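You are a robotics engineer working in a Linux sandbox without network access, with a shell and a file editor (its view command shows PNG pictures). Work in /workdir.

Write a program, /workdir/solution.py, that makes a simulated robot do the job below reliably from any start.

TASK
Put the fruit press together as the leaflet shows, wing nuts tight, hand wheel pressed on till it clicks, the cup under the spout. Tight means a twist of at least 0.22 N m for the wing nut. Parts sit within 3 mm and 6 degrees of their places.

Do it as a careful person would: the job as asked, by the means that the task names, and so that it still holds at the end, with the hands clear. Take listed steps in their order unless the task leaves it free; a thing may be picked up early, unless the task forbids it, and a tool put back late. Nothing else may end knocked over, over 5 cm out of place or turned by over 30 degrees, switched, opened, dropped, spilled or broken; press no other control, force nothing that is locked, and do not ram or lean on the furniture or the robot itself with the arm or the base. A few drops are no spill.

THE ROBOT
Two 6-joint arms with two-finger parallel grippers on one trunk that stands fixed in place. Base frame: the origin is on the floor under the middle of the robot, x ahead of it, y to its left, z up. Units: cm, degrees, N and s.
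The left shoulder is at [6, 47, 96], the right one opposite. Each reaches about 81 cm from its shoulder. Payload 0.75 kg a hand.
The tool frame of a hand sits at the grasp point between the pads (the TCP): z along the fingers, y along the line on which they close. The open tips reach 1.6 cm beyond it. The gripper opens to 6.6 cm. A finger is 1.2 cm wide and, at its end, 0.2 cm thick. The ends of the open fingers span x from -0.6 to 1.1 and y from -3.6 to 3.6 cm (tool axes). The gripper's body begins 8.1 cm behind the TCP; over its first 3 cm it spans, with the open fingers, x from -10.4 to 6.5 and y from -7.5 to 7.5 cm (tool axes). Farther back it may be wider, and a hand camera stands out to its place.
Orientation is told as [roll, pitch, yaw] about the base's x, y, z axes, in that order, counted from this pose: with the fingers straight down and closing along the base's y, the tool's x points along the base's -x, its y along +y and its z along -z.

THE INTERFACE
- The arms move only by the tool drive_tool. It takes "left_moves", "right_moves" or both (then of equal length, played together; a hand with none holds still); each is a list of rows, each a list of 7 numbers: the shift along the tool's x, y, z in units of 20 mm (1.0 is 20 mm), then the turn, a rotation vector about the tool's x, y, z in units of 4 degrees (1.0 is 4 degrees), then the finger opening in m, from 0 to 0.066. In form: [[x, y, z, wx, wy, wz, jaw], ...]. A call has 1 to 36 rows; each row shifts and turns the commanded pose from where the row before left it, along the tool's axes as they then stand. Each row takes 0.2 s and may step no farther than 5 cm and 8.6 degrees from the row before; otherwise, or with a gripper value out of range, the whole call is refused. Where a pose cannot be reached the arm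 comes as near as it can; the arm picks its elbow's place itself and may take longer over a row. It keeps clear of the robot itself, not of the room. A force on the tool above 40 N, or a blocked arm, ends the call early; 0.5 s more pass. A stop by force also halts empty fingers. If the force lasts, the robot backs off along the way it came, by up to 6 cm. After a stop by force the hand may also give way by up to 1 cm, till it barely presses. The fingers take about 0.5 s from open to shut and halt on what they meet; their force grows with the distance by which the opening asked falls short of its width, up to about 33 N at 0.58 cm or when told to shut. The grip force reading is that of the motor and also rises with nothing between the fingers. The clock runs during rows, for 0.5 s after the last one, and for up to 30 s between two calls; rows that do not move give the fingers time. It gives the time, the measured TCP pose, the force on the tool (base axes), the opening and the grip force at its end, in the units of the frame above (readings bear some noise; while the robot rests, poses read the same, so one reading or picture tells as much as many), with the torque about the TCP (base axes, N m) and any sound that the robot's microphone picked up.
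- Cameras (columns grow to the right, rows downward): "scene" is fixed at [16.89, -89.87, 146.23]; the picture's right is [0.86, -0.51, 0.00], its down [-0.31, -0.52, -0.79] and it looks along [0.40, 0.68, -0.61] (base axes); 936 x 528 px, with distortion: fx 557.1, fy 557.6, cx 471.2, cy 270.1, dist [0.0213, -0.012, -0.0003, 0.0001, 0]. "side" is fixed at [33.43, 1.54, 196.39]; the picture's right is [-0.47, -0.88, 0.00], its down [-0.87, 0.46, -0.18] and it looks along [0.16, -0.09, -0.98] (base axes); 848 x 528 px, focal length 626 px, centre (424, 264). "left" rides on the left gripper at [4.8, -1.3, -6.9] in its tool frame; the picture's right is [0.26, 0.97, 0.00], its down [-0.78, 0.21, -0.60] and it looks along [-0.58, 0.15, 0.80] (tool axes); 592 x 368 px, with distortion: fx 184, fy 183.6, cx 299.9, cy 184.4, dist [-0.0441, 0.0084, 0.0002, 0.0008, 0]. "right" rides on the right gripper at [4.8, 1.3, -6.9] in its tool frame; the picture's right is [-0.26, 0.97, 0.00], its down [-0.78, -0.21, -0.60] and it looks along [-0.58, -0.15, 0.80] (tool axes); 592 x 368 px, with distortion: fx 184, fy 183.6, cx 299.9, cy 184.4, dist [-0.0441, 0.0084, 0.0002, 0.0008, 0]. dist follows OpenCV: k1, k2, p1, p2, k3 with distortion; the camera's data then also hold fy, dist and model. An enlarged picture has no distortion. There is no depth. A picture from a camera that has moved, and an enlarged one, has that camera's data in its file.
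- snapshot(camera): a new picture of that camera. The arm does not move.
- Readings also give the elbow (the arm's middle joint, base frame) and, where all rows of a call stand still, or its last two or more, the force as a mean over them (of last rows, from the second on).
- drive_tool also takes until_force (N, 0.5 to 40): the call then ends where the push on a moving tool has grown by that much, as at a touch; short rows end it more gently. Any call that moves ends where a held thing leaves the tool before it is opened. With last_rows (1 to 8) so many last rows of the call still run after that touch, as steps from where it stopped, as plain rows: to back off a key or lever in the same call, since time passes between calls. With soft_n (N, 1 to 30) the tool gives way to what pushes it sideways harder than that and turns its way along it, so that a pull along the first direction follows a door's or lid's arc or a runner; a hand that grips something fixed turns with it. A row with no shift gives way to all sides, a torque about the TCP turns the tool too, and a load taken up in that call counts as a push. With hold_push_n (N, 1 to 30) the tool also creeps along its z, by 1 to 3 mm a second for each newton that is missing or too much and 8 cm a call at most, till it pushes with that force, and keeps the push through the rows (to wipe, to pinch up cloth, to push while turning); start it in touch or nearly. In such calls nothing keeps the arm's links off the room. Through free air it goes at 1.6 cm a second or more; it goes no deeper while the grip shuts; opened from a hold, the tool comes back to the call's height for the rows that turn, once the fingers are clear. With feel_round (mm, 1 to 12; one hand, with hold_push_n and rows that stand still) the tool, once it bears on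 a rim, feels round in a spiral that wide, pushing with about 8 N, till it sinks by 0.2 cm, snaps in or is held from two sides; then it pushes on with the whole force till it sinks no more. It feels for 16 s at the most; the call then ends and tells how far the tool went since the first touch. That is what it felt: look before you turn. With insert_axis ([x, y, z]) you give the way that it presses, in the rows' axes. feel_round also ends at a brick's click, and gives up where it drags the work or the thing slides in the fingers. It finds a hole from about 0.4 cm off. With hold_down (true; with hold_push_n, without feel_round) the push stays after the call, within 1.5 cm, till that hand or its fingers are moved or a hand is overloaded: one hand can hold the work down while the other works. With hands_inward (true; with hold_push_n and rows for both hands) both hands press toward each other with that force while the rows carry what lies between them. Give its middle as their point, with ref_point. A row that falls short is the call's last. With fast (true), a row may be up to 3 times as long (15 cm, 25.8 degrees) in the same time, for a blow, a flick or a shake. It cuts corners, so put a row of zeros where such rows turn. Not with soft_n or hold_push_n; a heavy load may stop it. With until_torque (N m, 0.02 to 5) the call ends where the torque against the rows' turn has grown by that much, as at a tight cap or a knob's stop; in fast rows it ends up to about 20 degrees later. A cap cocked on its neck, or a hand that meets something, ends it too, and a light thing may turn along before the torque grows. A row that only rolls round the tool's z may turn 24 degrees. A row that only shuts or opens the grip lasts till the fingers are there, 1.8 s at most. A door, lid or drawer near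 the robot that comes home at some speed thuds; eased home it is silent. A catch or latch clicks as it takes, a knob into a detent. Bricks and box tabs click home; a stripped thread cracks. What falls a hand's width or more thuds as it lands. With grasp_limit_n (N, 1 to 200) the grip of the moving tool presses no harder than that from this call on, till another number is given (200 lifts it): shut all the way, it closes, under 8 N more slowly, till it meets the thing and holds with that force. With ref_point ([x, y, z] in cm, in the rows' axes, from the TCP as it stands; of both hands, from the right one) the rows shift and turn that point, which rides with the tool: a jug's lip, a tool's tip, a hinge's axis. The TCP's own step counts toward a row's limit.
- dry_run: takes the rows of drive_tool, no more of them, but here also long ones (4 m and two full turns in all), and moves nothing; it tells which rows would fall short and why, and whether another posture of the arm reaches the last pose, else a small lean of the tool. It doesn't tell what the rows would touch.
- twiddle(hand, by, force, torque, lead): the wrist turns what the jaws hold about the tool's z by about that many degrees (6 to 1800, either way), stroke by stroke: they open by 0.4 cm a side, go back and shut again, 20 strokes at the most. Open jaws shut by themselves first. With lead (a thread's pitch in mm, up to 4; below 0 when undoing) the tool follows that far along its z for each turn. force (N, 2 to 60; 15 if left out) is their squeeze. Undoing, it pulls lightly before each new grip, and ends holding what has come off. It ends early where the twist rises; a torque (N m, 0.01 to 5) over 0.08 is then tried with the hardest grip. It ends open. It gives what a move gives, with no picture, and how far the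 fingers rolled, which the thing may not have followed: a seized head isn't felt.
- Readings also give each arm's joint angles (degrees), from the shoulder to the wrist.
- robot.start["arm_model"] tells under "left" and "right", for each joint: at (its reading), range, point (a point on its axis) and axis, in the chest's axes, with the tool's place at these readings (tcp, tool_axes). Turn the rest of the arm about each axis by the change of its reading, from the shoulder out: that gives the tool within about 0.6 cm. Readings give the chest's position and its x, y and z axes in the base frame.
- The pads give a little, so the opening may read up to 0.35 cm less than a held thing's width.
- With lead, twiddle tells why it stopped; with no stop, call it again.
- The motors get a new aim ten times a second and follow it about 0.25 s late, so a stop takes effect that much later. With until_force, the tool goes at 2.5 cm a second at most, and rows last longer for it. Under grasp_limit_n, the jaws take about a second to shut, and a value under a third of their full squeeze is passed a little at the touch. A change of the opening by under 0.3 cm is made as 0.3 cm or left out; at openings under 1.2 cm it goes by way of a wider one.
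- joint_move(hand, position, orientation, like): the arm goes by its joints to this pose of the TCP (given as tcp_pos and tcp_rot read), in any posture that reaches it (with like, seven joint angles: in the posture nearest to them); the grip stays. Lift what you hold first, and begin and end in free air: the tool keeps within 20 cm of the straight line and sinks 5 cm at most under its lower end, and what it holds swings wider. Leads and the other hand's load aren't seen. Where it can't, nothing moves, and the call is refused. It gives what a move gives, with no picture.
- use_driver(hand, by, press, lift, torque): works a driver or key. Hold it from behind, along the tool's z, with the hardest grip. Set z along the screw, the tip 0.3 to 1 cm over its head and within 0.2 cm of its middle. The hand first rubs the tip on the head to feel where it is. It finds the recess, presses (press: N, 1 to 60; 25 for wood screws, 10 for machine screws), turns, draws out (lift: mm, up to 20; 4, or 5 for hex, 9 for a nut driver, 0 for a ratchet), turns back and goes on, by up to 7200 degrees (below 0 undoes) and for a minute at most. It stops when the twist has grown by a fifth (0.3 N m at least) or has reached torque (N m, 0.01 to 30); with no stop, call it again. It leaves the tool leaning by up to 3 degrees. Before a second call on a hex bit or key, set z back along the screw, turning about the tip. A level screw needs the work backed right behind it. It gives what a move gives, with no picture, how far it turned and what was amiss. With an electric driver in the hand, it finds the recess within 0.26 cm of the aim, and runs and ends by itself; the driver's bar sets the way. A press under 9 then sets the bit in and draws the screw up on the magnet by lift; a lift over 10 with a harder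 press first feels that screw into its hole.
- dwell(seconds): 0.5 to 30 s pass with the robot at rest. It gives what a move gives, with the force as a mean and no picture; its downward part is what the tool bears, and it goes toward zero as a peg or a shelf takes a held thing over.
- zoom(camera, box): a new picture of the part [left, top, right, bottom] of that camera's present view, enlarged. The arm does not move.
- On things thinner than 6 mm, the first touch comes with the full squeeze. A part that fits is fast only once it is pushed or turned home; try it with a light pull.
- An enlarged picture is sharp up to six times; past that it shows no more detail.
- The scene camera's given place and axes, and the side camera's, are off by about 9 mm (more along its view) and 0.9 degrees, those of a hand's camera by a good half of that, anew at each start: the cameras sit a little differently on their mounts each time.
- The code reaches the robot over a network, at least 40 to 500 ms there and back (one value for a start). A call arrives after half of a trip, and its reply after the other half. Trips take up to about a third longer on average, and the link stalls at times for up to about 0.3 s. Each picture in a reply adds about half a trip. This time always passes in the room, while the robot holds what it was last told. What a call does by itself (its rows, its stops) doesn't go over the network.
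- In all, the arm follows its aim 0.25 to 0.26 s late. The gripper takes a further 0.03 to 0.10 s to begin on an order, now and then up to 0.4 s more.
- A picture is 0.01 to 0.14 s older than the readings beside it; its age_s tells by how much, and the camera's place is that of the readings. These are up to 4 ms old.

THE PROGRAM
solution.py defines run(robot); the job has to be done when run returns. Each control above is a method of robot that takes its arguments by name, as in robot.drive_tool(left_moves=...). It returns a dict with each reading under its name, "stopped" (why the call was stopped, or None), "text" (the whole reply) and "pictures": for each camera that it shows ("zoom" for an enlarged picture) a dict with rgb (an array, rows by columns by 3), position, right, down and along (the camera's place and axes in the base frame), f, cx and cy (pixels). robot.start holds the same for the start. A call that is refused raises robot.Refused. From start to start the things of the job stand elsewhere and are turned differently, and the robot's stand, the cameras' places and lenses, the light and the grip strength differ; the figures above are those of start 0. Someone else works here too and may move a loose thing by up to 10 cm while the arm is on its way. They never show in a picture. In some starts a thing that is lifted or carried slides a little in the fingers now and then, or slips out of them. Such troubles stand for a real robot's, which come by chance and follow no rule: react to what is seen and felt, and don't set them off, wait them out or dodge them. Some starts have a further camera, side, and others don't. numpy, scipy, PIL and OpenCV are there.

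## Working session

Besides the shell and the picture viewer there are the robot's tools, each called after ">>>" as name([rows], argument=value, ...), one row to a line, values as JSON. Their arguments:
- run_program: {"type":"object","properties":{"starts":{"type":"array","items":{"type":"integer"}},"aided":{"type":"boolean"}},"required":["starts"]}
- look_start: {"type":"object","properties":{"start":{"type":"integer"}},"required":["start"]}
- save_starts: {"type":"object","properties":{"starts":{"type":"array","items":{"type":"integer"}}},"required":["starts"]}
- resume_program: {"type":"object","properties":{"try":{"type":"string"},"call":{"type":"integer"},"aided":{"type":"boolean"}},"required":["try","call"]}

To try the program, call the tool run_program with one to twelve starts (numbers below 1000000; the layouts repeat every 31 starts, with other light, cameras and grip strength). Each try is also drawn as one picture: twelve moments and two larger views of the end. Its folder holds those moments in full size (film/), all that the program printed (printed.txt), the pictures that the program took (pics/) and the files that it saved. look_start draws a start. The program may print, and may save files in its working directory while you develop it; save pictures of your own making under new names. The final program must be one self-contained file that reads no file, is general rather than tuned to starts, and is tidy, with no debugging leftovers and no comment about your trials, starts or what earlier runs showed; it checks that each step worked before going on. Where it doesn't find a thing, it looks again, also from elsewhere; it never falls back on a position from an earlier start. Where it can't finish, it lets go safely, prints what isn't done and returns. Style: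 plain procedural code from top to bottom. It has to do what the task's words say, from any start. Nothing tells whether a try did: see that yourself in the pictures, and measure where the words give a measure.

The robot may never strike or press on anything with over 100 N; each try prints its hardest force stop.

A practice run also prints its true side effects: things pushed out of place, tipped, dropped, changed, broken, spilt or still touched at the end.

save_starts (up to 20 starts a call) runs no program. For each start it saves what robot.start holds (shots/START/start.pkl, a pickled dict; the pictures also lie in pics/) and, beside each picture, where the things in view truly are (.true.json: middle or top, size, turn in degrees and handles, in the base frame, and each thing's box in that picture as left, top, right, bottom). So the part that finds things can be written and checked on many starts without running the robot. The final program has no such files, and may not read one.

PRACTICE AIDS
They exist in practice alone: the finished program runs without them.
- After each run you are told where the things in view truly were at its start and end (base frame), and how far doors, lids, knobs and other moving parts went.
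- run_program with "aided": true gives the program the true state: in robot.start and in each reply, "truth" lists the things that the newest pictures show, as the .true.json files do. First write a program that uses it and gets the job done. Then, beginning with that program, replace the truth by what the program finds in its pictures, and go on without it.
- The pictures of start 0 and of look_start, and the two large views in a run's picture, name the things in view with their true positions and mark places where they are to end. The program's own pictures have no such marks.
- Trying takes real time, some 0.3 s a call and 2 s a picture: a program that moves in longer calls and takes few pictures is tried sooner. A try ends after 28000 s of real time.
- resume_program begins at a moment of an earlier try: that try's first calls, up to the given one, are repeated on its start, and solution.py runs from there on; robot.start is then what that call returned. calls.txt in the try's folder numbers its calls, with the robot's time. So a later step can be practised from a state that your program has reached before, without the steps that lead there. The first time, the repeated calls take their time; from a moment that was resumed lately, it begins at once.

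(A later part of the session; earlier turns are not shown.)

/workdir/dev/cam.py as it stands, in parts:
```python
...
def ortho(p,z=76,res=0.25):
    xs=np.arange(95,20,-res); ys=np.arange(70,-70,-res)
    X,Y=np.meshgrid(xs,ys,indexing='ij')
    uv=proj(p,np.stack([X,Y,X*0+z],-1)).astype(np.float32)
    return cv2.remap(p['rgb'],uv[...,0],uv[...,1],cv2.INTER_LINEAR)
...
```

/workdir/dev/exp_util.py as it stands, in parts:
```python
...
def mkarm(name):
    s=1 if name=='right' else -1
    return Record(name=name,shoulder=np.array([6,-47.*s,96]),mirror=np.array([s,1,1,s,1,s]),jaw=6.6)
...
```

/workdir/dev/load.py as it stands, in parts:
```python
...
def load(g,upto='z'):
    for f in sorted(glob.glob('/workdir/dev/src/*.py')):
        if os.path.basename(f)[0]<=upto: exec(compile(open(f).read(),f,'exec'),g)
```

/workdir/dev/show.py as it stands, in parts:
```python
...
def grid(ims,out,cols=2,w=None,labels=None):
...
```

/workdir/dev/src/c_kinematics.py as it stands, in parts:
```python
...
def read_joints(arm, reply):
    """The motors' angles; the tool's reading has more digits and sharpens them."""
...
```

```bash
cd /workdir/dev; cat src/a_math.py src/b_solids.py src/c_kinematics.py load.py exp_util.py
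```

```text
from types import SimpleNamespace as Record

import cv2
import numpy as np
from scipy.spatial.transform import Rotation

cv2.setNumThreads(1)

# ---------------------------------------------------------------- poses (cm, degrees)

X, Y, Z = np.eye(3)


def rot(vector):
    return cv2.Rodrigues(np.radians(np.asarray(vector, float)))[0]


def rotvec(R):
    return np.degrees(Rotation.from_matrix(R).as_rotvec())


def pose(R=np.eye(3), p=(0, 0, 0)):
    T = np.eye(4)
    T[:3, :3] = R
    T[:3, 3] = p
    return T


def at(x=0.0, y=0.0, z=0.0, yaw=0.0):
    return pose(rot(Z * yaw), (x, y, z))


def inverse(T):
    return pose(T[:3, :3].T, -T[:3, :3].T @ T[:3, 3])


def apply(T, points):
    return np.asarray(points) @ T[:3, :3].T + T[:3, 3]


def shifted(T, shift):
    return pose(T[:3, :3], T[:3, 3] + shift)


def nudged(T, step):
    """T shifted by step[:3] and turned about its own origin by step[3:], both in world axes."""
    return pose(rot(step[3:]) @ T[:3, :3], T[:3, 3] + step[:3])


def gap(A, B):
    """The step that nudges pose A onto pose B."""
    return np.r_[B[:3, 3] - A[:3, 3], rotvec(B[:3, :3] @ A[:3, :3].T)]


def norm(v):
    return np.sqrt(np.sum(np.square(v), axis=-1))


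def unit(v):
    return v / np.maximum(norm(v), 1e-9)[..., None]


def heading(v):
    return np.degrees(np.arctan2(v[1], v[0]))


def wrap(angle, period=360.0):
    return (angle + period / 2) % period - period / 2


def lean(T):
    return np.degrees(np.arccos(np.clip(T[2, 2], -1, 1)))


# ---------------------------------------------------------------- solid models

EDGE_STEP = 0.2


def samples(length):
    return max(2, int(round(length / EDGE_STEP)))


def prism(outline, z0, z1, place=np.eye(4), edges=True):
    """A convex, counter-clockwise outline drawn out along z."""
    corners = np.asarray(outline, float)
    low = apply(place, np.c_[corners, np.full(len(corners), z0)])
    high = apply(place, np.c_[corners, np.full(len(corners), z1)])
    up = place[:3, 2]
    sides = unit(np.cross(np.roll(low, -1, 0) - low, up))
    normals = np.vstack([up, -up, sides])
    offsets = np.sum(normals * np.vstack([high[0], low[0], low]), 1)
    planes = np.resize(np.c_[normals, offsets], (8, 4))
    points, tangents = [], []
    for a, b in zip(np.vstack([low, high, low]), np.vstack([np.roll(low, -1, 0), np.roll(high, -1, 0), high])):
        n = samples(norm(b - a)) if edges else 0
        points.append(a + np.outer((np.arange(n) + 0.5) / max(n, 1), b - a))
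        tangents.append(np.tile(unit(b - a), (n, 1)))
    return Record(planes=planes, corners=np.vstack([low, high]), points=np.vstack(points),
                  tangents=np.vstack(tangents))


def box(x0, x1, y0, y1, z0, z1, place=np.eye(4), edges=True):
    return prism([(x0, y0), (x1, y0), (x1, y1), (x0, y1)], z0, z1, place, edges)


def circle(r, z, x=0.0, y=0.0):
    """A round edge that takes up no room."""
    a = np.linspace(0, 2 * np.pi, samples(2 * np.pi * r), endpoint=False)
    return Record(points=np.c_[x + r * np.cos(a), y + r * np.sin(a), np.full(len(a), z)],
                  tangents=np.c_[-np.sin(a), np.cos(a), 0 * a])


def drum(r, z0, z1, x=0.0, y=0.0, bore=0.0, r_top=None):
    """An upright cylinder, cone or tube."""
    r_top = r_top or r
    rims = [circle(r, z0, x, y), circle(r_top, z1, x, y)]
    if bore:
        rims += [circle(bore, z0, x, y), circle(bore, z1, x, y)]
    return Record(drum=[x, y, z0, z1, r, r_top, bore], points=np.vstack([c.points for c in rims]),
                  tangents=np.vstack([c.tangents for c in rims]))


def model(*solids):
    prisms = [s for s in solids if hasattr(s, 'planes')]
    m = Record(planes=np.array([s.planes for s in prisms]).reshape(-1, 8, 4),
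               middles=np.array([s.corners.mean(0) for s in prisms]).reshape(-1, 3),
               radii=np.array([norm(s.corners - s.corners.mean(0)).max() for s in prisms]),
               drums=np.array([s.drum for s in solids if hasattr(s, 'drum')]).reshape(-1, 7),
               points=np.vstack([s.points for s in solids]), tangents=np.vstack([s.tangents for s in solids]))
    extent = np.vstack([m.points] + [s.corners for s in prisms])
    m.low, m.high = extent.min(0), extent.max(0)
    m.middle = (m.low + m.high) / 2
    m.radius = norm(extent - m.middle).max()
    return m


def distance(m, points):
    """Signed distance from points (in the model's frame) to the model."""
    d = np.full(len(points), np.inf)
    if len(m.planes):
        flat = m.planes.reshape(-1, 4)
        d = (flat[:, :3] @ points.T - flat[:, 3:]).reshape(len(m.planes), 8, -1).max(1).min(0)
    if len(m.drums):
        x, y, z0, z1, r0, r1, bore = m.drums.T[:, :, None]
        r = np.hypot(points[:, 0] - x, points[:, 1] - y)
        side = np.maximum(r - np.maximum(r0, r1), np.where(bore > 0, bore - r, -np.inf))
        end = np.maximum(z0 - points[:, 2], points[:, 2] - z1)
        both = np.hypot(np.maximum(side, 0), np.maximum(end, 0)) + np.minimum(np.maximum(side, end), 0)
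        d = np.minimum(d, both.min(0))
    return d


def blocks(m, eye, points):
    """Which lines of sight from eye to points (in the model's frame) the model cuts."""
    length = norm(points - eye)
    rays = (points - eye) / length[:, None]
    hidden = np.zeros(len(points), bool)
    if len(m.planes):
        to = m.middles - eye
        i, j = np.nonzero(np.sum(to ** 2, 1) - (rays @ to.T) ** 2 < m.radii ** 2)
        slope = np.einsum('nkc,nc->nk', m.planes[j, :, :3], rays[i])
        t = (m.planes[:, :, 3] - m.planes[:, :, :3] @ eye)[j] / np.where(np.abs(slope) < 1e-9, 1e-9, slope)
        enter = np.maximum(np.where(slope <= -1e-9, t, -np.inf).max(1), 0)
        leave = np.minimum(np.where(slope > -1e-9, t, np.inf).min(1), length[i])
        hidden[i[leave - enter > 0.04]] = True
    if len(m.drums):
        x, y, z0, z1, r0, r1, bore = m.drums.T[:, :, None]
        flat = rays[:, 0] ** 2 + rays[:, 1] ** 2 + 1e-12
        nearest = ((x - eye[0]) * rays[:, 0] + (y - eye[1]) * rays[:, 1]) / flat
        miss = (x - eye[0]) ** 2 + (y - eye[1]) ** 2 - nearest ** 2 * flat
        rise = np.where(np.abs(rays[:, 2]) < 1e-9, 1e-9, rays[:, 2])
        t0, t1 = (z0 - eye[2]) / rise, (z1 - eye[2]) / rise
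        enter, leave = np.maximum(np.minimum(t0, t1), 0), np.minimum(np.maximum(t0, t1), length)
        inside = []
        for r in (np.minimum(r0, r1) - 0.01, bore):
            half = np.sqrt(np.maximum(r ** 2 - miss, 0) / flat)
            inside.append(np.maximum(np.minimum(leave, nearest + half) - np.maximum(enter, nearest - half), 0))
        hidden |= (inside[0] - inside[1] > 0.04).any(0)
    return hidden


def outline(m, eye):
    """Points and tangents of the model's edges, with the flanks of its drums as seen from eye."""
    points, tangents = [m.points], [m.tangents]
    for x, y, z0, z1, r0, r1, _ in m.drums:
        away = np.hypot(eye[0] - x, eye[1] - y)
        if away > r0 * 1.05 and z1 - z0 > 0.45:
            n = samples(z1 - z0)
            for side in (1, -1):
                a = np.arctan2(eye[1] - y, eye[0] - x) + side * np.arccos(r0 / away)
                foot = np.array([x + r0 * np.cos(a), y + r0 * np.sin(a), z0])
                top = np.array([x + r1 * np.cos(a), y + r1 * np.sin(a), z1])
                points.append(foot + np.outer((np.arange(n) + 0.5) / n, top - foot))
                tangents.append(np.tile(unit(top - foot), (n, 1)))
    return np.vstack(points), np.vstack(tangents)


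# ---------------------------------------------------------------- arm kinematics

UPPER_ARM, FOREARM, HAND, BEND = 30.585, 29.98, 19.96, 11.25
LOWEST = np.array([-172.0, -100, 28.0, -170, -100, -170])
HIGHEST = np.array([172.0, 66, 170, 170, 121, 170])
FINGERS_DOWN = np.diag([-1.0, 1, -1])


def turns(axis, degrees):
    """Rotation matrices about a base axis (0, 1 or 2), for any array of angles."""
    c, s = np.cos(np.radians(degrees)), np.sin(np.radians(degrees))
    R = np.zeros(np.shape(degrees) + (3, 3))
    i, j = (axis + 1) % 3, (axis + 2) % 3
    R[..., axis, axis], R[..., i, i], R[..., j, j], R[..., i, j], R[..., j, i] = 1, c, c, -s, s
    return R


def poses(R, p):
    T = np.zeros(np.broadcast_shapes(R.shape[:-2], np.shape(p)[:-1]) + (4, 4))
    T[..., :3, :3], T[..., :3, 3], T[..., 3, 3] = R, p, 1
    return T


def links(arm, q):
    """Poses of the upper arm (at the shoulder), the forearm (at the elbow) and the tool."""
    swing = turns(2, q[..., 0])
    upper = swing @ turns(1, q[..., 1] + BEND)
    elbow = arm.shoulder + upper[..., 2] * UPPER_ARM
    fore = swing @ turns(1, q[..., 1] + q[..., 2]) @ turns(2, q[..., 3])
    tool = fore @ turns(1, q[..., 4]) @ turns(2, q[..., 5])
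    tcp = elbow + fore[..., 2] * FOREARM + tool[..., 2] * HAND
    return poses(upper, arm.shoulder), poses(fore, elbow), poses(tool, tcp)


def forward(arm, q):
    return links(arm, q)[2]


def backward(arm, T, near):
    """The joint angles for tool poses T, with the wrist bent the way that lies nearest to the angles near."""
    w = T[..., :3, 3] - T[..., :3, 2] * HAND - arm.shoulder
    d = np.maximum(norm(w), 1.0)
    swing = np.degrees(np.arctan2(w[..., 1], w[..., 0]))
    drop = np.degrees(np.arccos(w[..., 2] / d))
    a = np.degrees(np.arccos(np.clip((UPPER_ARM ** 2 + d * d - FOREARM ** 2) / (2 * UPPER_ARM * d), -1, 1)))
    b = np.degrees(np.arccos(np.clip((FOREARM ** 2 + d * d - UPPER_ARM ** 2) / (2 * FOREARM * d), -1, 1)))
    W = np.swapaxes(turns(2, swing) @ turns(1, drop + b), -1, -2) @ T[..., :3, :3]
    both = [np.stack([swing, drop - a - BEND, a + b + BEND,
                      np.degrees(np.arctan2(s * W[..., 1, 2], s * W[..., 0, 2])),
                      s * np.degrees(np.arccos(np.clip(W[..., 2, 2], -1, 1))),
                      np.degrees(np.arctan2(s * W[..., 2, 1], -s * W[..., 2, 0]))], -1) for s in (1, -1)]
    return np.where((norm(both[0] - near) <= norm(both[1] - near))[..., None], *both)


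def allowed(q):
    return np.all((q >= LOWEST) & (q <= HIGHEST), -1)


def jacobian(arm, q):
    """How the tool is nudged by one degree of each joint."""
    upper, fore, tool = links(arm, q)
    wrist = tool[:3, 3] - tool[:3, 2] * HAND
    axes = np.array([Z, upper[:3, 1], upper[:3, 1], fore[:3, 2], fore[:3, 1], tool[:3, 2]])
    pivots = np.array([arm.shoulder, arm.shoulder, fore[:3, 3], wrist, wrist, wrist])
    return np.hstack([np.radians(np.cross(axes, tool[:3, 3] - pivots)), axes]).T


def read_joints(arm, reply):
    """The motors' angles; the tool's reading has more digits and sharpens them."""
    q = np.array(reply[arm.name + '_joint angles'])[[0, 1, 3, 4, 5, 6]] * arm.mirror
    roll, pitch, yaw = reply[arm.name + '_tcp_rot']
    T = pose(turns(2, yaw) @ turns(1, pitch) @ turns(0, roll) @ FINGERS_DOWN, reply[arm.name + '_tcp_pos'])
    weight = np.array([6, 6, 6, 1, 1, 1])
    J = jacobian(arm, q) * weight[:, None]
    return q + np.linalg.solve(J.T @ J + np.eye(6), J.T @ (weight * gap(forward(arm, q), T)))
import glob,os
os.environ.setdefault('OMP_NUM_THREADS','1')
def load(g,upto='z'):
    for f in sorted(glob.glob('/workdir/dev/src/*.py')):
        if os.path.basename(f)[0]<=upto: exec(compile(open(f).read(),f,'exec'),g)
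from load import load
load(globals(),'c')
import pickle,os
def mkarm(name):
    s=1 if name=='right' else -1
    return Record(name=name,shoulder=np.array([6,-47.*s,96]),mirror=np.array([s,1,1,s,1,s]),jaw=6.6)
def rpy(T):
    return Rotation.from_matrix(T[:3,:3]@FINGERS_DOWN).as_euler('xyz',degrees=True)
def jm(robot,a,q):
    T=forward(a,q);r=robot.joint_move(hand=a.name,position=T[:3,3].tolist(),orientation=rpy(T).tolist(),like=np.insert(q*a.mirror,2,0).tolist());a.aim=q.copy();return r
def rows(a,Q):
    T=forward(a,np.vstack([a.aim,Q]));a.aim=np.array(Q[-1]);out=[]
    for A,B in zip(T[:-1],T[1:]):
        D=inverse(A)@B;out.append([*(D[:3,3]/2),*(rotvec(D[:3,:3])/4),a.jaw/100])
    return out
def go(robot,a,q):
    n=int(np.abs(q-a.aim).sum()/6)+1;Q=np.linspace(a.aim,q,n+1)[1:]
    while True:
        aim=a.aim.copy();R=np.array(rows(a,Q));a.aim=aim
        if norm(R[:,:3]).max()<2 and norm(R[:,3:6]).max()<2: break
        n+=1;Q=np.linspace(a.aim,q,n+1)[1:]
    for i in range(0,n,36): r=robot.drive_tool(**{a.name+'_moves':rows(a,Q[i:i+36])})
    return r
def tool(p,az,tilt,roll=0): return pose(turns(2,az)@turns(1,180-tilt)@turns(2,roll),p)
```

```bash
cd /workdir/dev; cat vis0.py models0.py cam.py show.py
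```

```text
# first version of the fitter, with free dimensions (measurement tool)
exec(open('/workdir/dev/src/a_math.py').read()+open('/workdir/dev/src/b_solids.py').read(),globals())
def features(rgb):
    f=np.log(rgb.astype(np.float32)+16)
    return cv2.GaussianBlur(cv2.transform(f,np.array([[1/3,1/3,1/3],[1.5,-1.5,0],[0,1,-1]],np.float32)),(0,0),0.8)
def campose(p):
    R=np.array([p['right'],p['down'],p['along']]).T;U,_,V=np.linalg.svd(R);return pose(U@V,p['position'])
def mkview(p,cam): return Record(rgb=p['rgb'],img=features(p['rgb']),f=np.array([p['f'],p.get('fy',p['f'])]),c=np.array([p['cx'],p['cy']]),dist=p.get('dist'),cam=cam)
def node(T,sig,model=None,name=''): return Record(T=T.copy(),T0=T.copy(),sig=np.array(sig,float),model=model,name=name)
PIX=0.5
def project(v,P,T=None):
    q=apply(inverse(v.cam.T if T is None else T),P);z=np.maximum(q[...,2:],0.3);xy=q[...,:2]/z
    if v.dist is not None:
        k1,k2,p1,p2,k3=v.dist;x,y=xy[...,0],xy[...,1];r2=np.minimum(x*x+y*y,9);g=1+k1*r2+k2*r2*r2
        xy=np.stack([x*g+2*p1*x*y+p2*(r2+2*x*x),y*g+p1*(r2+2*y*y)+2*p2*x*y],-1)
    return xy*v.f+v.c-PIX
def visible(v,b,bodies,margin=3):
    eye=v.cam.T[:3,3];P,D=outline(b.model,apply(inverse(b.T),eye));W=apply(b.T,P);uv=project(v,W);H,Wd=v.img.shape[:2]
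    k=np.nonzero((uv>margin).all(1)&(uv<[Wd-margin,H-margin]).all(1)&((W-eye)@v.cam.T[:3,2]>0.5))[0]
    for o in bodies:
        if len(k) and (o is b or np.any(norm(np.cross(apply(o.T,o.model.middle)-eye,unit(W[k]-eye)))<o.model.radius)):
            I=inverse(o.T);k=k[~blocks(o.model,apply(I,eye),apply(I,W[k]))]
    t=project(v,W[k]+D[k]@b.T[:3,:3].T*0.01)-uv[k];t=unit(t)
    return k,W[k],uv[k],np.c_[-t[:,1],t[:,0]]
def find_edges(v,uv,n,reach):
    step=max(1.0,reach/10);m=int(np.ceil(reach/step))+2;s=np.arange(-m,m+1)*step;t=np.c_[n[:,1],-n[:,0]]
    prof=0
    for a in (-1.5,0,1.5):
        g=((uv+a*t)[:,None]+s[None,:,None]*n[:,None]).astype(np.float32)
        prof=prof+cv2.remap(v.img,g[...,0],g[...,1],cv2.INTER_LINEAR,borderMode=cv2.BORDER_REPLICATE)/3
    g=norm(prof[:,2:]-prof[:,:-2]);c=g[:,1:-1];peak=(c>=g[:,:-2])&(c>g[:,2:])&(c>0.05)
    sc=np.where(peak,np.sqrt(c)*np.exp(-(s[2:-2]/reach)**2),0);j=sc.argmax(1);i=np.arange(len(uv))
    a,b,c=g[i,j],g[i,j+1],g[i,j+2];off=s[j+2]+step*0.5*(a-c)/np.minimum(a-2*b+c,-1e-6)
    return off,np.where(sc[i,j]>0,np.minimum(b/0.2,1),0)
def fitdims(obs,build,par,free,reaches,prior=0.3,verbose=True):
    """obs: list of (view, bodies); body.name keys into build(par)."""
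    import b_patch
    nodes=[]
    for v,bs in obs:
        for o in [v.cam]+bs:
            if not any(o is q for q in nodes): nodes.append(o)
    idx={id(o):6*i for i,o in enumerate(nodes)};n0=6*len(nodes);N=n0+len(free);p0=dict(par)
    for reach in reaches:
        M=build(par);Ms=[build({**par,k:par[k]+1e-5}) for k in free]
        uses={n:[i for i,m in enumerate(Ms) if m[n].points.shape==M[n].points.shape and np.abs(m[n].points-M[n].points).max()>0] for n in M}
        for o in nodes:
            if o.name: o.model=M[o.name]
        H=np.zeros((N,N));g=np.zeros(N);res=[]
        for v,bs in obs:
            for b in bs:
                k,W,uv,n=visible(v,b,bs)
                if len(k)<5: continue
                depth=np.median(norm(W-v.cam.T[:3,3]));px=v.f[0]/depth;r=max(2.0,reach*px)
                off,w=find_edges(v,uv,n,r);w=w/(1+(off/max(0.8,r/3))**2)**2/4
                G=np.stack([np.sum((project(v,W+e*1e-3)-uv)*n,1)/1e-3 for e in np.eye(3)],1)
                J=np.zeros((len(k),12+len(free)));J[:,:3]=G;J[:,3:6]=np.cross(W-b.T[:3,3],G)*np.pi/180;J[:,6:9]=-G;J[:,9:12]=-np.cross(W-v.cam.T[:3,3],G)*np.pi/180
                eye=apply(inverse(b.T),v.cam.T[:3,3])
                nP=len(outline(b.model,eye)[0])
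                for i in uses[b.name]:
                    P=outline(Ms[i][b.name],eye)[0]
                    if len(P)==nP: J[:,12+i]=np.sum((apply(b.T,P[k])-W)*G,1)/1e-5
                ii=np.r_[idx[id(b)]+np.arange(6),idx[id(v.cam)]+np.arange(6),n0+np.arange(len(free))].astype(int)
                H[np.ix_(ii,ii)]+=J.T@(J*w[:,None]);g[ii]+=J.T@(w*off);res.append(np.abs(off[w>0])/px)
        for o in nodes:
            i=idx[id(o)]+np.arange(6);H[i,i]+=1/o.sig**2;g[i]+=gap(o.T,o.T0)/o.sig**2
        for i,k in enumerate(free): H[n0+i,n0+i]+=1/prior**2;g[n0+i]+=(p0[k]-par[k])/prior**2
        d=np.linalg.solve(H,g)
        for o in nodes: o.T=nudged(o.T,d[idx[id(o)]:][:6])
        for i,k in enumerate(free): par[k]+=d[n0+i]
    M=build(par)
    for o in nodes:
        if o.name: o.model=M[o.name]
    sd=np.sqrt(np.diag(np.linalg.inv(H)))[n0:]
    if verbose: print('median res mm %.2f'%(10*np.median(np.concatenate(res))),' '.join(f'{k}={par[k]:.2f}'+('?' if s>0.03 else '') for k,s in zip(free,sd)))
def draw(v,bs,scale=1):
    im=v.rgb.copy() if scale==1 else cv2.resize(v.rgb,None,fx=scale,fy=scale,interpolation=cv2.INTER_CUBIC)
    for b in bs:
        k,W,uv,n=visible(v,b,bs)
        for u in (uv+0.5)*scale-0.5: cv2.circle(im,(int(u[0]*16),int(u[1]*16)),12,(255,0,255),-1,cv2.LINE_AA,4)
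    return im
from vis0 import *
PAR=dict(tr=8.4,tb=8.0,tz0=5.0,fz=5.5,tz1=6.8,wz=7.0,wi0=4.55,wi1=4.85,wo0=6.05,wo1=6.35,wl=0.85,d0=5.1,d1=6.1,dw0=0.22,dw1=0.5,dz=7.0,
 py=9.8,pr=0.4,pz=20.2,cz=11.8,cr0=1.25,cr1=1.05,lz=6.6,lx=1.3,ly=1.3,fx=4.0,fy=1.5,fh=0.6,padx=-12.2,padr=3.3,padz=0.2,sw=0.8,spx=-11.2,spy=1.35,spi=1.05,spz=6.8,bx=2.8,bz=0.9,
 yl=11.4,yw=1.2,yz0=3.0,yz1=4.3,yr=1.6,yb0=2.6,yb1=4.9,plr=4.5,plz=0.5,sr=0.6,coz0=8.9,coz1=9.4,cor=0.9,pinr=0.5,pinz=10.6,yh=0.5,
 ho=6.65,hi=4.8,hz=1.5,str=4.45,stz=0.25,kr=0.8,kz=3.0,slr=0.97,slb=0.47,slz=6.0,cur=2.6,cub=2.35,cuz=3.8,
 wr=4.4,wb=3.6,w0=0.8,w1=1.7,whr=1.25,whz=3.2,wsw=0.3,ws0=0.9,ws1=1.5,
 sx=1.4,sy=0.5,sz=9.0,rl=13.0,rw=3.2,rz=0.8,rr0=0.65,rr1=1.45,rrz=2.8,
 nr=0.8,nb=0.4,nz=1.05,nt=0.2,n1x=0.75,n1z=0.05,n2x=1.75,n2z=0.8,n3x=1.9,n3z=2.0,n4x=1.5,n4z=2.15,n5x=0.75,n5z=1.0)
def build(p):
    p=Record(**p);S=[drum(p.tr,p.tz0,p.fz-0.01),drum(p.tr,p.fz-0.01,p.tz1,bore=p.tb)]
    S[0].points=S[0].points[:len(S[0].points)//2];S[0].tangents=S[0].tangents[:len(S[0].points)]
    n=len(circle(p.tr,0).points);S[1].points=S[1].points[n:];S[1].tangents=S[1].tangents[n:]
    for k in range(10):
        T=at(yaw=18+36*k)
        S+=[box(p.wi0,p.wi1,-p.wl,p.wl,p.fz,p.wz,T),box(p.wo0,p.wo1,-p.wl,p.wl,p.fz,p.wz,T),prism([(p.d0,-p.dw0),(p.d1,-p.dw1),(p.d1,p.dw1),(p.d0,p.dw0)],p.fz,p.dz,at(yaw=36*k))]
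    for s in (1,-1):
        y=s*p.py
        S+=[drum(p.pr,p.cz,p.pz,0,y),drum(p.cr0,p.lz,p.cz,0,y,r_top=p.cr1),box(-p.lx,p.lx,y-p.ly,y+p.ly,p.fh,p.lz),box(-p.fx,p.fx,y-p.fy,y+p.fy,0,p.fh),
            box(p.spx,-8.2,*sorted((s*p.spi,s*p.spy)),p.tz0,p.spz),circle(0.45,p.bz,p.bx,y),circle(0.45,p.bz,-p.bx,y)]
    S+=[drum(p.padr,0,p.padz,p.padx),box(p.padx+3.2,0,-p.sw,p.sw,0,p.padz),box(p.spx,-8.2,-p.spi,p.spi,p.tz0,p.fz)]
    M=dict(base=model(*S))
    M['yoke']=model(box(-p.yl,p.yl,-p.yw,p.yw,p.yz0,p.yz1),drum(p.yr,p.yb0,p.yb1),drum(p.plr,0,p.plz),drum(p.sr,p.plz,p.coz0),drum(p.cor,p.coz0,p.coz1),drum(p.pinr,p.coz1,p.pinz),circle(p.yh,p.yz1,p.py),circle(p.yh,p.yz1,-p.py))
    M['hoop']=model(drum(p.ho,0,p.hz,bore=p.hi))
    M['disc']=model(drum(p.str,0,p.stz),drum(p.kr,p.stz,p.kz))
    M['sleeve']=model(drum(p.slr,0,p.slz,bore=p.slb))
    M['cup']=model(drum(p.cur,0,p.cuz,bore=p.cub))
    M['wheel']=model(drum(p.wr,p.w0,p.w1,bore=p.wb),drum(p.whr,0,p.whz),*[box(1.2,3.7,-p.wsw,p.wsw,p.ws0,p.ws1,at(yaw=90*k)) for k in range(4)])
    M['stave']=model(box(-p.sx,p.sx,-p.sy,p.sy,0,p.sz))
    M['rack']=model(box(-p.rl,p.rl,-p.rw,p.rw,0,p.rz),box(-p.rl,p.rl,p.rr0,p.rr1,p.rz,p.rrz),box(-p.rl,p.rl,-p.rr1,-p.rr0,p.rz,p.rrz))
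    wing=[(p.n1x,p.n1z),(p.n2x,p.n2z),(p.n3x,p.n3z),(p.n4x,p.n4z),(p.n5x,p.n5z)]
    M['nut']=model(drum(p.nr,0,p.nz,bore=p.nb),*[prism(wing,-p.nt,p.nt,pose(rot(Z*a)@rot(X*90))) for a in (0,180)])
    return M
def edgemaps(v,blur):
    gx=cv2.Sobel(v.img,cv2.CV_32F,1,0)/4;gy=cv2.Sobel(v.img,cv2.CV_32F,0,1)/4
    a,b,c=(gx*gx).sum(2),(gx*gy).sum(2),(gy*gy).sum(2);mag=np.sqrt(a+c);ang=0.5*np.arctan2(2*b,a-c)
    out=[]
    for k in range(8):
        e=(np.minimum(mag/0.25,1)*np.cos(ang-k*np.pi/8)**8).astype(np.float32)
        out.append(cv2.GaussianBlur(cv2.dilate(e,np.ones((int(blur)*2+1,)*2,np.uint8)),(0,0),blur))
    return np.array(out)
def search(v,b,bs,cands,blur=2):
    k,W,uv,n=visible(v,b,bs);E=edgemaps(v,blur);s=slice(None,None,max(1,len(k)//300));L=apply(inverse(b.T),W[s]);H,Wd=v.img.shape[:2];sc=[]
    t=outline(b.model,apply(inverse(b.T),v.cam.T[:3,3]))[1][k][s]
    for T in cands:
        u=project(v,apply(T,L));d=project(v,apply(T,L+0.01*t))-u;o=np.round((np.arctan2(d[:,1],d[:,0])+np.pi/2)/(np.pi/8)).astype(int)%8
        u=np.round(u).astype(int);sc.append(E[o,u[:,1].clip(0,H-1),u[:,0].clip(0,Wd-1)].mean())
    return np.array(sc)
import numpy as np,cv2
def proj(p,X):
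    d=np.asarray(X,float)-np.array(p['position']); z=d@np.array(p['along']); x=d@np.array(p['right'])/z; y=d@np.array(p['down'])/z
    if 'dist' in p:
        k1,k2,p1,p2,k3=p['dist']; r2=x*x+y*y; g=1+k1*r2+k2*r2*r2+k3*r2**3
        x,y=x*g+2*p1*x*y+p2*(r2+2*x*x), y*g+p1*(r2+2*y*y)+2*p2*x*y
    return np.stack([p['cx']+p['f']*x,p['cy']+p.get('fy',p['f'])*y],-1)
def ortho(p,z=76,res=0.25):
    xs=np.arange(95,20,-res); ys=np.arange(70,-70,-res)
    X,Y=np.meshgrid(xs,ys,indexing='ij')
    uv=proj(p,np.stack([X,Y,X*0+z],-1)).astype(np.float32)
    return cv2.remap(p['rgb'],uv[...,0],uv[...,1],cv2.INTER_LINEAR)
def blob(p,kind,z,rad,skip=None):
    im=ortho(p,z).astype(np.float32)+4
    R,G,B=im[...,0],im[...,1],im[...,2]
    m={'green':(G>1.25*R)&(G>1.05*B),'red':(R>2.2*G),'brass':(G>2.6*B)&(R<1.5*G)}[kind].astype(np.float32)
    k=cv2.getStructuringElement(cv2.MORPH_ELLIPSE,(int(rad*8)+1,)*2).astype(np.float32)
    s=cv2.filter2D(m,-1,k)
    if kind=='red': s[:,:270]=0; s[:80]=0
    if skip is not None: cv2.circle(s,(int((70-skip[1])*4),int((95-skip[0])*4)),20,0,-1)
    s[:70]=0; s[285:]=0
    i,j=np.unravel_index(s.argmax(),s.shape)
    return np.array([95-i/4,70-j/4,z])
def zoom_at(robot,name,p,X,k=6):
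    u,v=proj(p,X);H,W=p['rgb'].shape[:2];w,h=W/k/2,H/k/2
    u=np.clip(u,w,W-w);v=np.clip(v,h,H-h)
    return robot.zoom(camera=name,box=[int(u-w),int(v-h),int(u+w),int(v+h)])['pictures']['zoom']
import numpy as np,cv2
def grid(ims,out,cols=2,w=None,labels=None):
    if w: ims=[cv2.resize(i,(w,int(i.shape[0]*w/i.shape[1])),interpolation=cv2.INTER_AREA if w<i.shape[1] else cv2.INTER_CUBIC) for i in ims]
    H=max(i.shape[0] for i in ims);W=max(i.shape[1] for i in ims);rows=(len(ims)+cols-1)//cols
    M=np.zeros((rows*H,cols*W,3),np.uint8)
    for k,i in enumerate(ims):
        M[k//cols*H:k//cols*H+i.shape[0],k%cols*W:k%cols*W+i.shape[1]]=i
        cv2.putText(M,str(labels[k] if labels else k),(k%cols*W+4,k//cols*H+16),0,0.5,(255,0,255),1)
    cv2.imwrite(out,M[...,::-1])
```

View /workdir/start0/pics/000_scene.png

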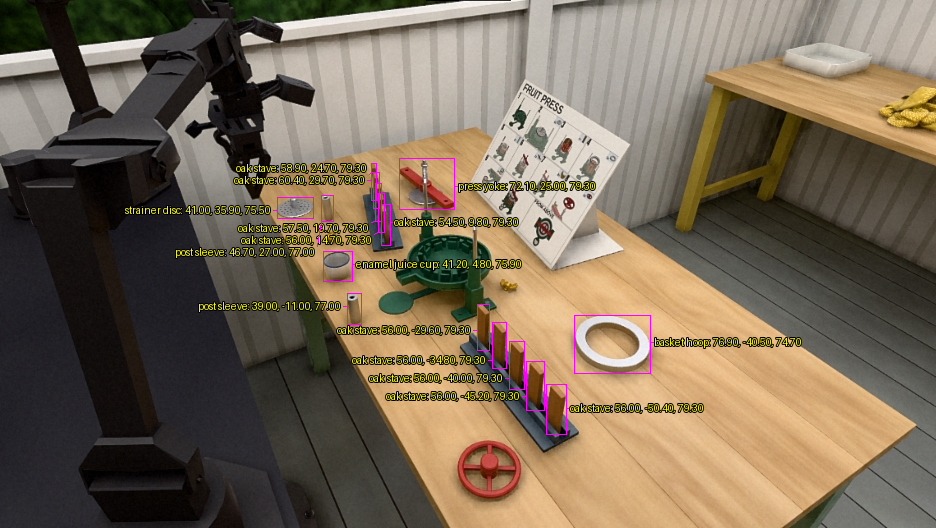

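View /workdir/start0/pics/000_side.png

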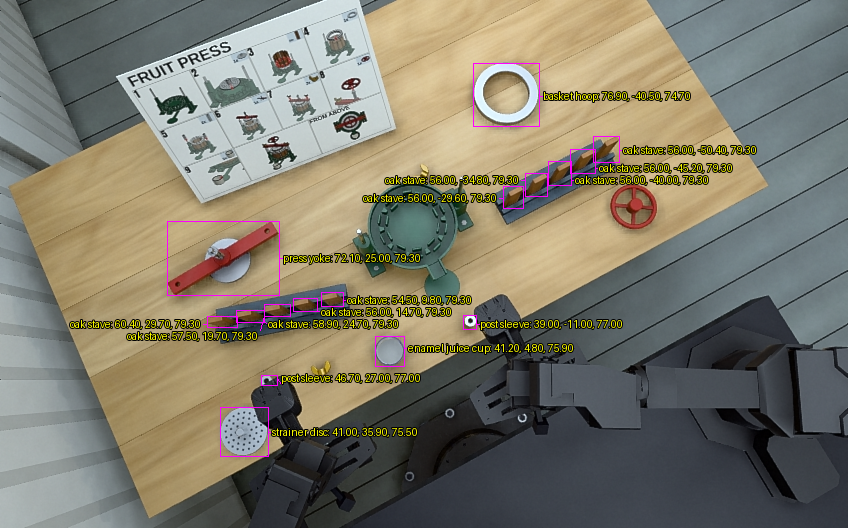

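```bash
cd /workdir; ls shots/0 shots/0/pics; cat shots/0/pics/000_side.true.json | head -60; ls runs/007_start0 runs/006_start0
```

```text
shots/0:
pics
start.pkl

shots/0/pics:
000_left.json
000_left.png
000_left.true.json
000_right.json
000_right.png
000_right.true.json
000_scene.json
000_scene.png
000_scene.true.json
000_side.json
000_side.png
000_side.true.json
{"time_s": 0.0, "things": [{"name": "oak stave", "centre": [60.4, 29.7, 79.3], "size": [2.8, 1.0, 9.0], "yaw": -106.0, "tilt": 0, "foot_top_z": [74.8, 83.8], "box": [207, 316, 237, 327]}, {"name": "oak stave", "centre": [58.9, 24.7, 79.3], "size": [2.8, 1.0, 9.0], "yaw": -106.0, "tilt": 0, "foot_top_z": [74.8, 83.8], "box": [236, 310, 264, 322]}, {"name": "oak stave", "centre": [57.5, 19.7, 79.3], "size": [2.8, 1.0, 9.0], "yaw": -106.0, "tilt": 0, "foot_top_z": [74.8, 83.8], "box": [264, 304, 290, 316]}, {"name": "oak stave", "centre": [56.0, 14.7, 79.3], "size": [2.8, 1.0, 9.0], "yaw": -106.0, "tilt": 0, "foot_top_z": [74.8, 83.8], "box": [293, 298, 317, 311]}, {"name": "oak stave", "centre": [54.5, 9.8, 79.3], "size": [2.8, 1.0, 9.0], "yaw": -106.0, "tilt": 0, "foot_top_z": [74.8, 83.8], "box": [321, 292, 343, 306]}, {"name": "oak stave", "centre": [56.0, -29.6, 79.3], "size": [2.8, 1.0, 9.0], "yaw": -90.0, "tilt": 0, "foot_top_z": [74.8, 83.8], "box": [503, 186, 523, 208]}, {"name": "oak stave", "centre": [56.0, -34.8, 79.3], "size": [2.8, 1.0, 9.0], "yaw": -90.0, "tilt": 0, "foot_top_z": [74.8, 83.8], "box": [525, 173, 547, 196]}, {"name": "oak stave", "centre": [56.0, -40.0, 79.3], "size": [2.8, 1.0, 9.0], "yaw": -90.0, "tilt": 0, "foot_top_z": [74.8, 83.8], "box": [548, 161, 571, 185]}, {"name": "oak stave", "centre": [56.0, -45.2, 79.3], "size": [2.8, 1.0, 9.0], "yaw": -90.0, "tilt": 0, "foot_top_z":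 [74.8, 83.8], "box": [570, 149, 595, 173]}, {"name": "oak stave", "centre": [56.0, -50.4, 79.3], "size": [2.8, 1.0, 9.0], "yaw": -90.0, "tilt": 0, "foot_top_z": [74.8, 83.8], "box": [593, 136, 619, 162]}, {"name": "post sleeve", "centre": [46.7, 27.0, 77.0], "size": [2.0, 1.9, 6.0], "yaw": 155.0, "tilt": 0, "foot_top_z": [74.0, 80.0], "box": [261, 375, 277, 385]}, {"name": "post sleeve", "centre": [39.0, -11.0, 77.0], "size": [2.0, 1.9, 6.0], "yaw": 52.0, "tilt": 0, "foot_top_z": [74.0, 80.0], "box": [463, 315, 476, 329]}, {"name": "strainer disc", "centre": [41.0, 35.9, 75.5], "size": [8.9, 8.9, 3.0], "yaw": 27.0, "tilt": 0, "foot_top_z": [74.0, 77.0], "box": [220, 407, 268, 456]}, {"name": "basket hoop", "centre": [76.9, -40.5, 74.7], "size": [13.3, 13.3, 1.5], "yaw": 85.0, "tilt": 0, "foot_top_z": [74.0, 75.5], "box": [473, 63, 539, 126]}, {"name": "press yoke", "centre": [72.1, 25.0, 79.3], "size": [22.8, 9.0, 10.6], "yaw": 94.0, "tilt": 0, "foot_top_z": [74.0, 84.6], "box": [167, 221, 279, 295]}, {"name": "enamel juice cup", "centre": [41.2, 4.8, 75.9], "size": [5.4, 5.2, 3.8], "yaw": -101.0, "tilt": 0, "foot_top_z": [74.0, 77.8], "box": [375, 336, 404, 366]}]}runs/006_start0:
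calls.txt
film
film.png
fixed.pkl
pics
printed.txt
solution.py

runs/007_start0:
calls.txt
film
film.png
hand.pkl
pics
printed.txt
solution.py
```

```bash
cd /workdir/dev; export OMP_NUM_THREADS=1; python -c "
import pickle,numpy as np
from show import grid
from cam import ortho
ims=[]
for s in range(0,40,2)[:20]:
    d=pickle.load(open(f'../shots/{s}/start.pkl','rb'))
    ims.append(ortho(d['pictures']['side'],75,0.36))
grid(ims,'/tmp/m.png',cols=4,labels=list(range(0,40,2)))
print(d.keys()); print(d['pictures']['scene'].keys())
"
```

```text
dict_keys(['stopped', 'text', 't', 'left_tcp_pos', 'left_tcp_rot', 'left_ft_force', 'left_ft_torque', 'left_finger_gap', 'left_finger_force', 'left_joint angles', 'left_elbow', 'right_tcp_pos', 'right_tcp_rot', 'right_ft_force', 'right_ft_torque', 'right_finger_gap', 'right_finger_force', 'right_joint angles', 'right_elbow', 'chest position', 'chest axes', 'pictures', 'arm_model'])
dict_keys(['position', 'right', 'down', 'along', 'f', 'cx', 'cy', 'fy', 'dist', 'model', 'age_s', 'rgb'])
```

View /tmp/m.png

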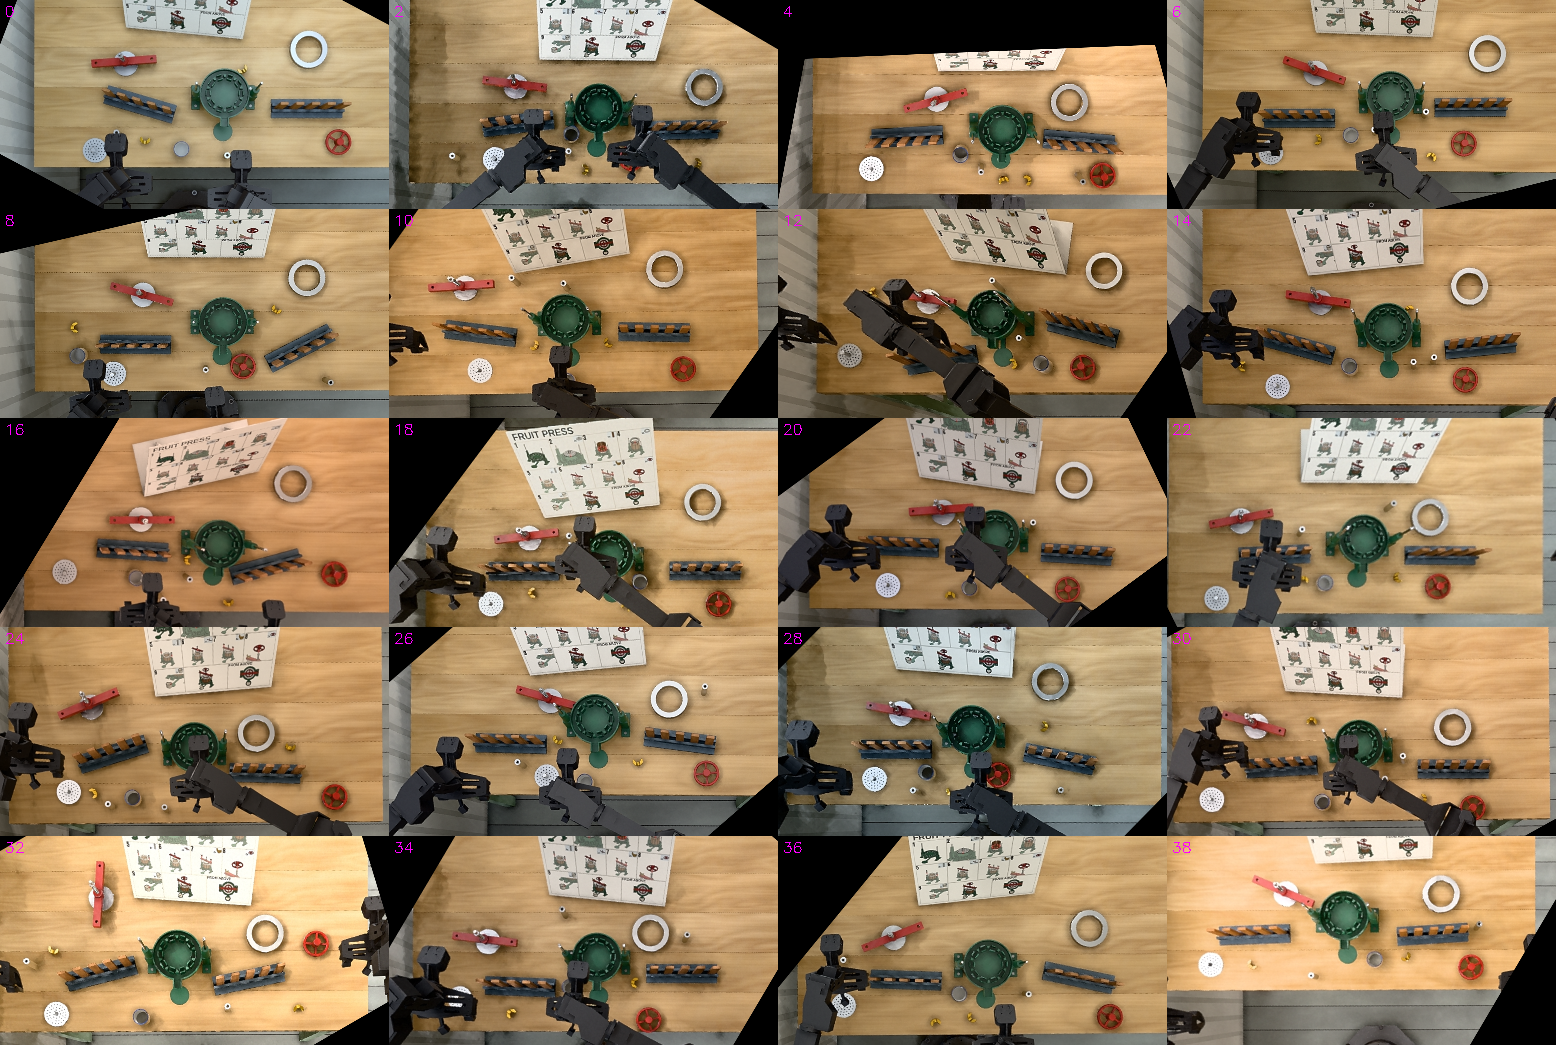

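```bash
cd /workdir/dev; export OMP_NUM_THREADS=1; python -c "
from exp_util import *
np.set_printoptions(precision=0,suppress=True,linewidth=200)
A={n:mkarm(n) for n in ('left','right')}
for s in range(0,40):
    d=pickle.load(open(f'../shots/{s}/start.pkl','rb'))
    print(s,*[str(np.array(d[n+'_tcp_pos']))+str(read_joints(A[n],d)) for n in A],np.array(d['pictures']['scene']['position']))
"; cat ../runs/007_start0/solution.py
```

```text
0 [ 31.  18. 109.][-50.   5.  78.   0.  98. -50.] [ 27. -10. 107.][60. 14. 70.  0. 98. 60.] [ 17. -90. 146.]
1 [ 29.  40. 114.][-16. -20.  94.   0. 106. -16.] [ 39. -47. 103.][-0. -4. 99.  0. 85.  0.] [-19. -72. 194.]
2 [ 32.  14. 104.][-51.  12.  77.  -0.  92. -51.] [ 33. -11. 104.][53. 19. 67. -0. 95. 52.] [110. -16. 176.]
3 [ 41.  41. 110.][-10.  -0.  83.   0.  98. -10.] [ 29.  -2. 104.][ 63.  32.  46.   0. 103.  63.] [  5. 128. 211.]
4 [ 27.  11. 110.][-60.  14.  64.   0. 104. -60.] [ 34. -10. 104.][53. 23. 62.  0. 97. 53.] [ 24. -87. 143.]
5 [ 44.  38. 104.][-13.   8.  84.   0.  90. -13.] [ 28.  -4. 104.][62. 27. 55. -0. 99. 62.] [   3. -109.  233.]
6 [ 38.  24. 104.][-35.   8.  84.   0.  90. -35.] [ 34.  -9. 104.][54. 25. 58.  0. 98. 53.] [   4. -110.  179.]
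7 [ 40.  37. 109.][-16.   1.  83.   0.  97. -16.] [ 40. -59. 103.][-20.   2.  93.  -0.  86. -20.] [ 41. -87. 158.]
8 [ 35.  23. 104.][-40.   4.  88.  -0.  89. -40.] [ 28.  -7. 104.][61. 21. 65.  0. 96. 61.] [  7. -84. 150.]
9 [ 35.  32. 112.][-28.  -5.  85.   0. 101. -28.] [ 29.  -3. 104.][ 63.  30.  49.  -0. 101.  62.] [ 48. -59. 180.]
10 [ 42.  39. 107.][-13.   2.  86.  -0.  93. -13.] [ 29.  -3. 104.][ 63.  32.  47.   0. 103.  63.] [ 32. -82. 146.]
11 [ 30.  29. 112.][-37.  -8.  87.   0. 102. -37.] [ 39. -47. 103.][ 0. -4. 99. -0. 85. -0.] [  4. -99. 177.]
12 [ 36.  22. 104.][-40.   6.  86.   0.  89. -40.] [ 34. -10. 104.][53. 23. 62. -0. 97. 53.] [125.  14. 176.]
13 [ 38.  31. 107.][-26.  -1.  89.  -0.  92. -26.] [ 40. -61. 103.][-22.   2.  93.  -0.  86. -22.] [ -35. -120.  207.]
14 [ 33.  26. 104.][-38.  -2.  95.  -0.  88. -38.] [ 38. -65. 106.][-29.   2.  87.   0.  93. -29.] [-18. 116. 207.]
15 [ 30.  19. 112.][-50.   5.  73.   0. 104. -49.] [ 29.  -3. 104.][ 63.  30.  50.   0. 101.  62.] [ 17. -54. 183.]
16 [ 36.  26. 109.][-34.   2.  82.   0.  97. -34.] [ 28.  -6. 104.][62. 23. 61. -0. 97. 61.] [ 14. -75. 159.]
17 [ 34.  35. 113.][-22.  -8.  86.   0. 103. -22.] [ 39. -47. 103.][ 0. -4. 99. -0. 85. -0.] [   8. -123.  210.]
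18 [ 29.  20. 111.][-49.  -0.  80.   0. 101. -49.] [ 34. -10. 104.][53. 22. 63. -0. 96. 53.] [117. -46. 150.]
19 [ 32.  28. 113.][-37.  -5.  82.  -0. 104. -37.] [ 38. -63. 103.][-26.   2.  93.   0.  87. -26.] [ 44.  81. 150.]
20 [ 35.  23. 104.][-40.   4.  89.   0.  89. -39.] [ 34.  -9. 104.][54. 25. 58. -0. 98. 53.] [ -89. -131.  232.]
21 [ 32.  15. 104.][-51.  11.  79.  -0.  91. -51.] [ 32. -14. 104.][51. 13. 76. -0. 92. 51.] [-30. -82. 194.]
22 [ 32.  36. 110.][-23. -14.  97.   0.  98. -23.] [ 39. -47. 103.][ 0. -4. 99.  0. 85. -0.] [ -4. -42. 176.]
23 [ 33.  26. 110.][-38.  -3.  87.  -0.  97. -38.] [ 28.  -5. 108.][ 62.  27.  47.   0. 107.  62.] [ 13. -90. 146.]
24 [ 33.  36. 112.][-21. -11.  91.   0. 101. -21.] [ 29.  -2. 104.][ 63.  32.  46.   0. 103.  63.] [ 98. -60. 161.]
25 [ 31.  18. 107.][-50.   6.  81.   0.  94. -50.] [ 27. -11. 107.][60. 12. 73.  0. 96. 60.] [ 21.  64. 203.]
26 [ 29.  20. 112.][-49.   1.  76.  -0. 104. -49.] [ 28.  -8. 110.][ 61.  21.  53.  -0. 106.  61.] [ 33. -74. 157.]
27 [ 31.  17. 110.][-50.   7.  73.   0. 101. -50.] [ 27. -10. 109.][ 60.  16.  63.   0. 102.  60.] [ 40.  76. 156.]
28 [ 32.  28. 115.][-37.  -4.  76.   0. 109. -37.] [ 28.  -7. 104.][61. 21. 64.  0. 96. 61.] [  9. -76. 144.]
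29 [ 31.  16. 104.][-50.   8.  83.   0.  90. -50.] [ 34. -11. 104.][53. 20. 66. -0. 95. 52.] [113.  16. 166.]
30 [ 36.  33. 107.][-25.  -5.  94.  -0.  91. -25.] [ 29.  -1. 104.][ 64.  36.  39.   0. 106.  63.] [ 40. -55. 178.]
31 [ 38.  25. 104.][-35.   6.  85.  -0.  90. -35.] [ 28.  -9. 107.][ 61.  18.  64.  -0. 100.  60.] [ 10. -66. 170.]
32 [ 30.  42. 114.][-12. -19.  93.   0. 107. -12.] [ 39. -47. 103.][ 0. -4. 99.  0. 85.  0.] [-45. -74. 169.]
33 [ 26.  12. 109.][-60.  10.  71.  -0. 100. -60.] [ 33. -11. 104.][52. 19. 68.  0. 95. 52.] [ 10.  78. 154.]
34 [ 27.  23. 115.][-49.  -4.  77.   0. 108. -49.] [ 28.  -5. 104.][62. 25. 58.  0. 98. 62.] [ 81. -63. 162.]
35 [ 26.  12. 108.][-60.  10.  74.   0.  97. -60.] [ 33. -14. 104.][51. 14. 75.  0. 92. 51.] [ 25. -62. 172.]
36 [ 45.  37. 104.][-14.   8.  83.   0.  90. -14.] [ 28.  -5. 104.][62. 26. 57. -0. 99. 62.] [  -1. -113.  228.]
37 [ 31.  16. 104.][-50.   9.  82.   0.  90. -50.] [ 36. -68. 103.][-35.   2.  93.  -0.  87. -35.] [ 20. -74. 177.]
38 [ 31.  38. 111.][-20. -17.  99.   0.  99. -20.] [ 39. -47. 103.][-0. -4. 99. -0. 85. -0.] [ 18.  52. 179.]
39 [ 34.  24. 107.][-39.   2.  86.   0.  93. -39.] [ 28.  -7. 108.][ 61.  23.  53.   0. 105.  61.] [ 18. -86. 153.]
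import sys,pickle; sys.path.insert(0,'/workdir/dev')
from kin import *
from cam import *
import glob,os
PRESS={0:(60,-10),2:(55,-5),24:(50,0),18:(45,-10)}
BODY=np.array([[x,y,z] for x in(-11,0,7) for y in(-8,8) for z in(-8,-14)]+[[0,4,2],[0,-4,2],[0,0,-22],[0,0,-30]],float)
def safe(h,q,B):
    T=fk(h,q);P=BODY@T[:3,:3].T+T[:3,3]
    near=np.hypot(P[:,0]-B[0],(P[:,1]-B[1])*0.6)<14
    return (P[:,2]>np.where(near,98,90)).all() and P[:,0].max()<B[0]+12 and P[:,0].min()>14 and np.abs(P[:,1]).max()<60
def run(robot):
    s=int(os.getcwd().split('start')[-1])%31;B=np.array([*PRESS[s],81.]);rng=np.random.default_rng(s)
    r=robot.start;PARK={'right':np.array([0,-40,110,0,70,0.]),'left':np.array([10,-40,110,0,70,0.])}
    for h in PARK: r=jmove(robot,r,h,None,q1=PARK[h])
    P={c:robot.snapshot(camera=c)['pictures'][c] for c in ('scene','side')}
    out={'full':P,'B':B,'truth':robot.start['truth'],'obs':[]}
    for h in PARK:
        c0=np.array([4.8,-SG[h]*-1.3,-6.9]);al=np.array([-.58,-SG[h]*.15,.8]);n=0
        while n<16:
            p=B+rng.uniform([-30,-30,10],[5,30,30]);az=np.degrees(np.arctan2(*(p-SH[h])[1::-1]))+rng.uniform(-50,50)
            T=tool(p,az,rng.uniform(0,95),rng.uniform(-180,180));c=T[:3,:3]@c0+p
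            if (T[:3,:3]@al)@(B-c)/np.linalg.norm(B-c)<0.85 or np.linalg.norm(B-c)>38: continue
            q0=joints(r,h);Q=[q for q in ik(h,T) if q[2]>28 and -100<q[4]<120 and abs(q[4])>12 and np.abs(q[[3,5]]).max()<165 and abs(q[4])*np.sign(q0[4])==q[4]]
            if not Q or not all(safe(h,q0+(Q[0]-q0)*t,B) for t in np.linspace(.1,1,20)): continue
            r=jmove(robot,r,h,None,q1=Q[0]);r=robot.dwell(seconds=0.5);n+=1
            ph=robot.snapshot(camera=h)['pictures'][h];z=zoom_at(robot,h,ph,B,2)
            print(h,Q[0].round(),(joints(r,h)-Q[0]).round(1),r['stopped'])
            o=dict(h=h,r={k:v for k,v in r.items() if k not in('truth','pictures')},p=ph,z=z,qc=Q[0])
            if n%4==0:
                T=read(r,h);o['g']={c:zoom_at(robot,c,P[c],T[:3,3]-8*T[:3,2],2.5) for c in P}
            out['obs'].append(o)
        r=jmove(robot,r,h,None,q1=PARK[h])
    pickle.dump(out,open('hand.pkl','wb'))
```

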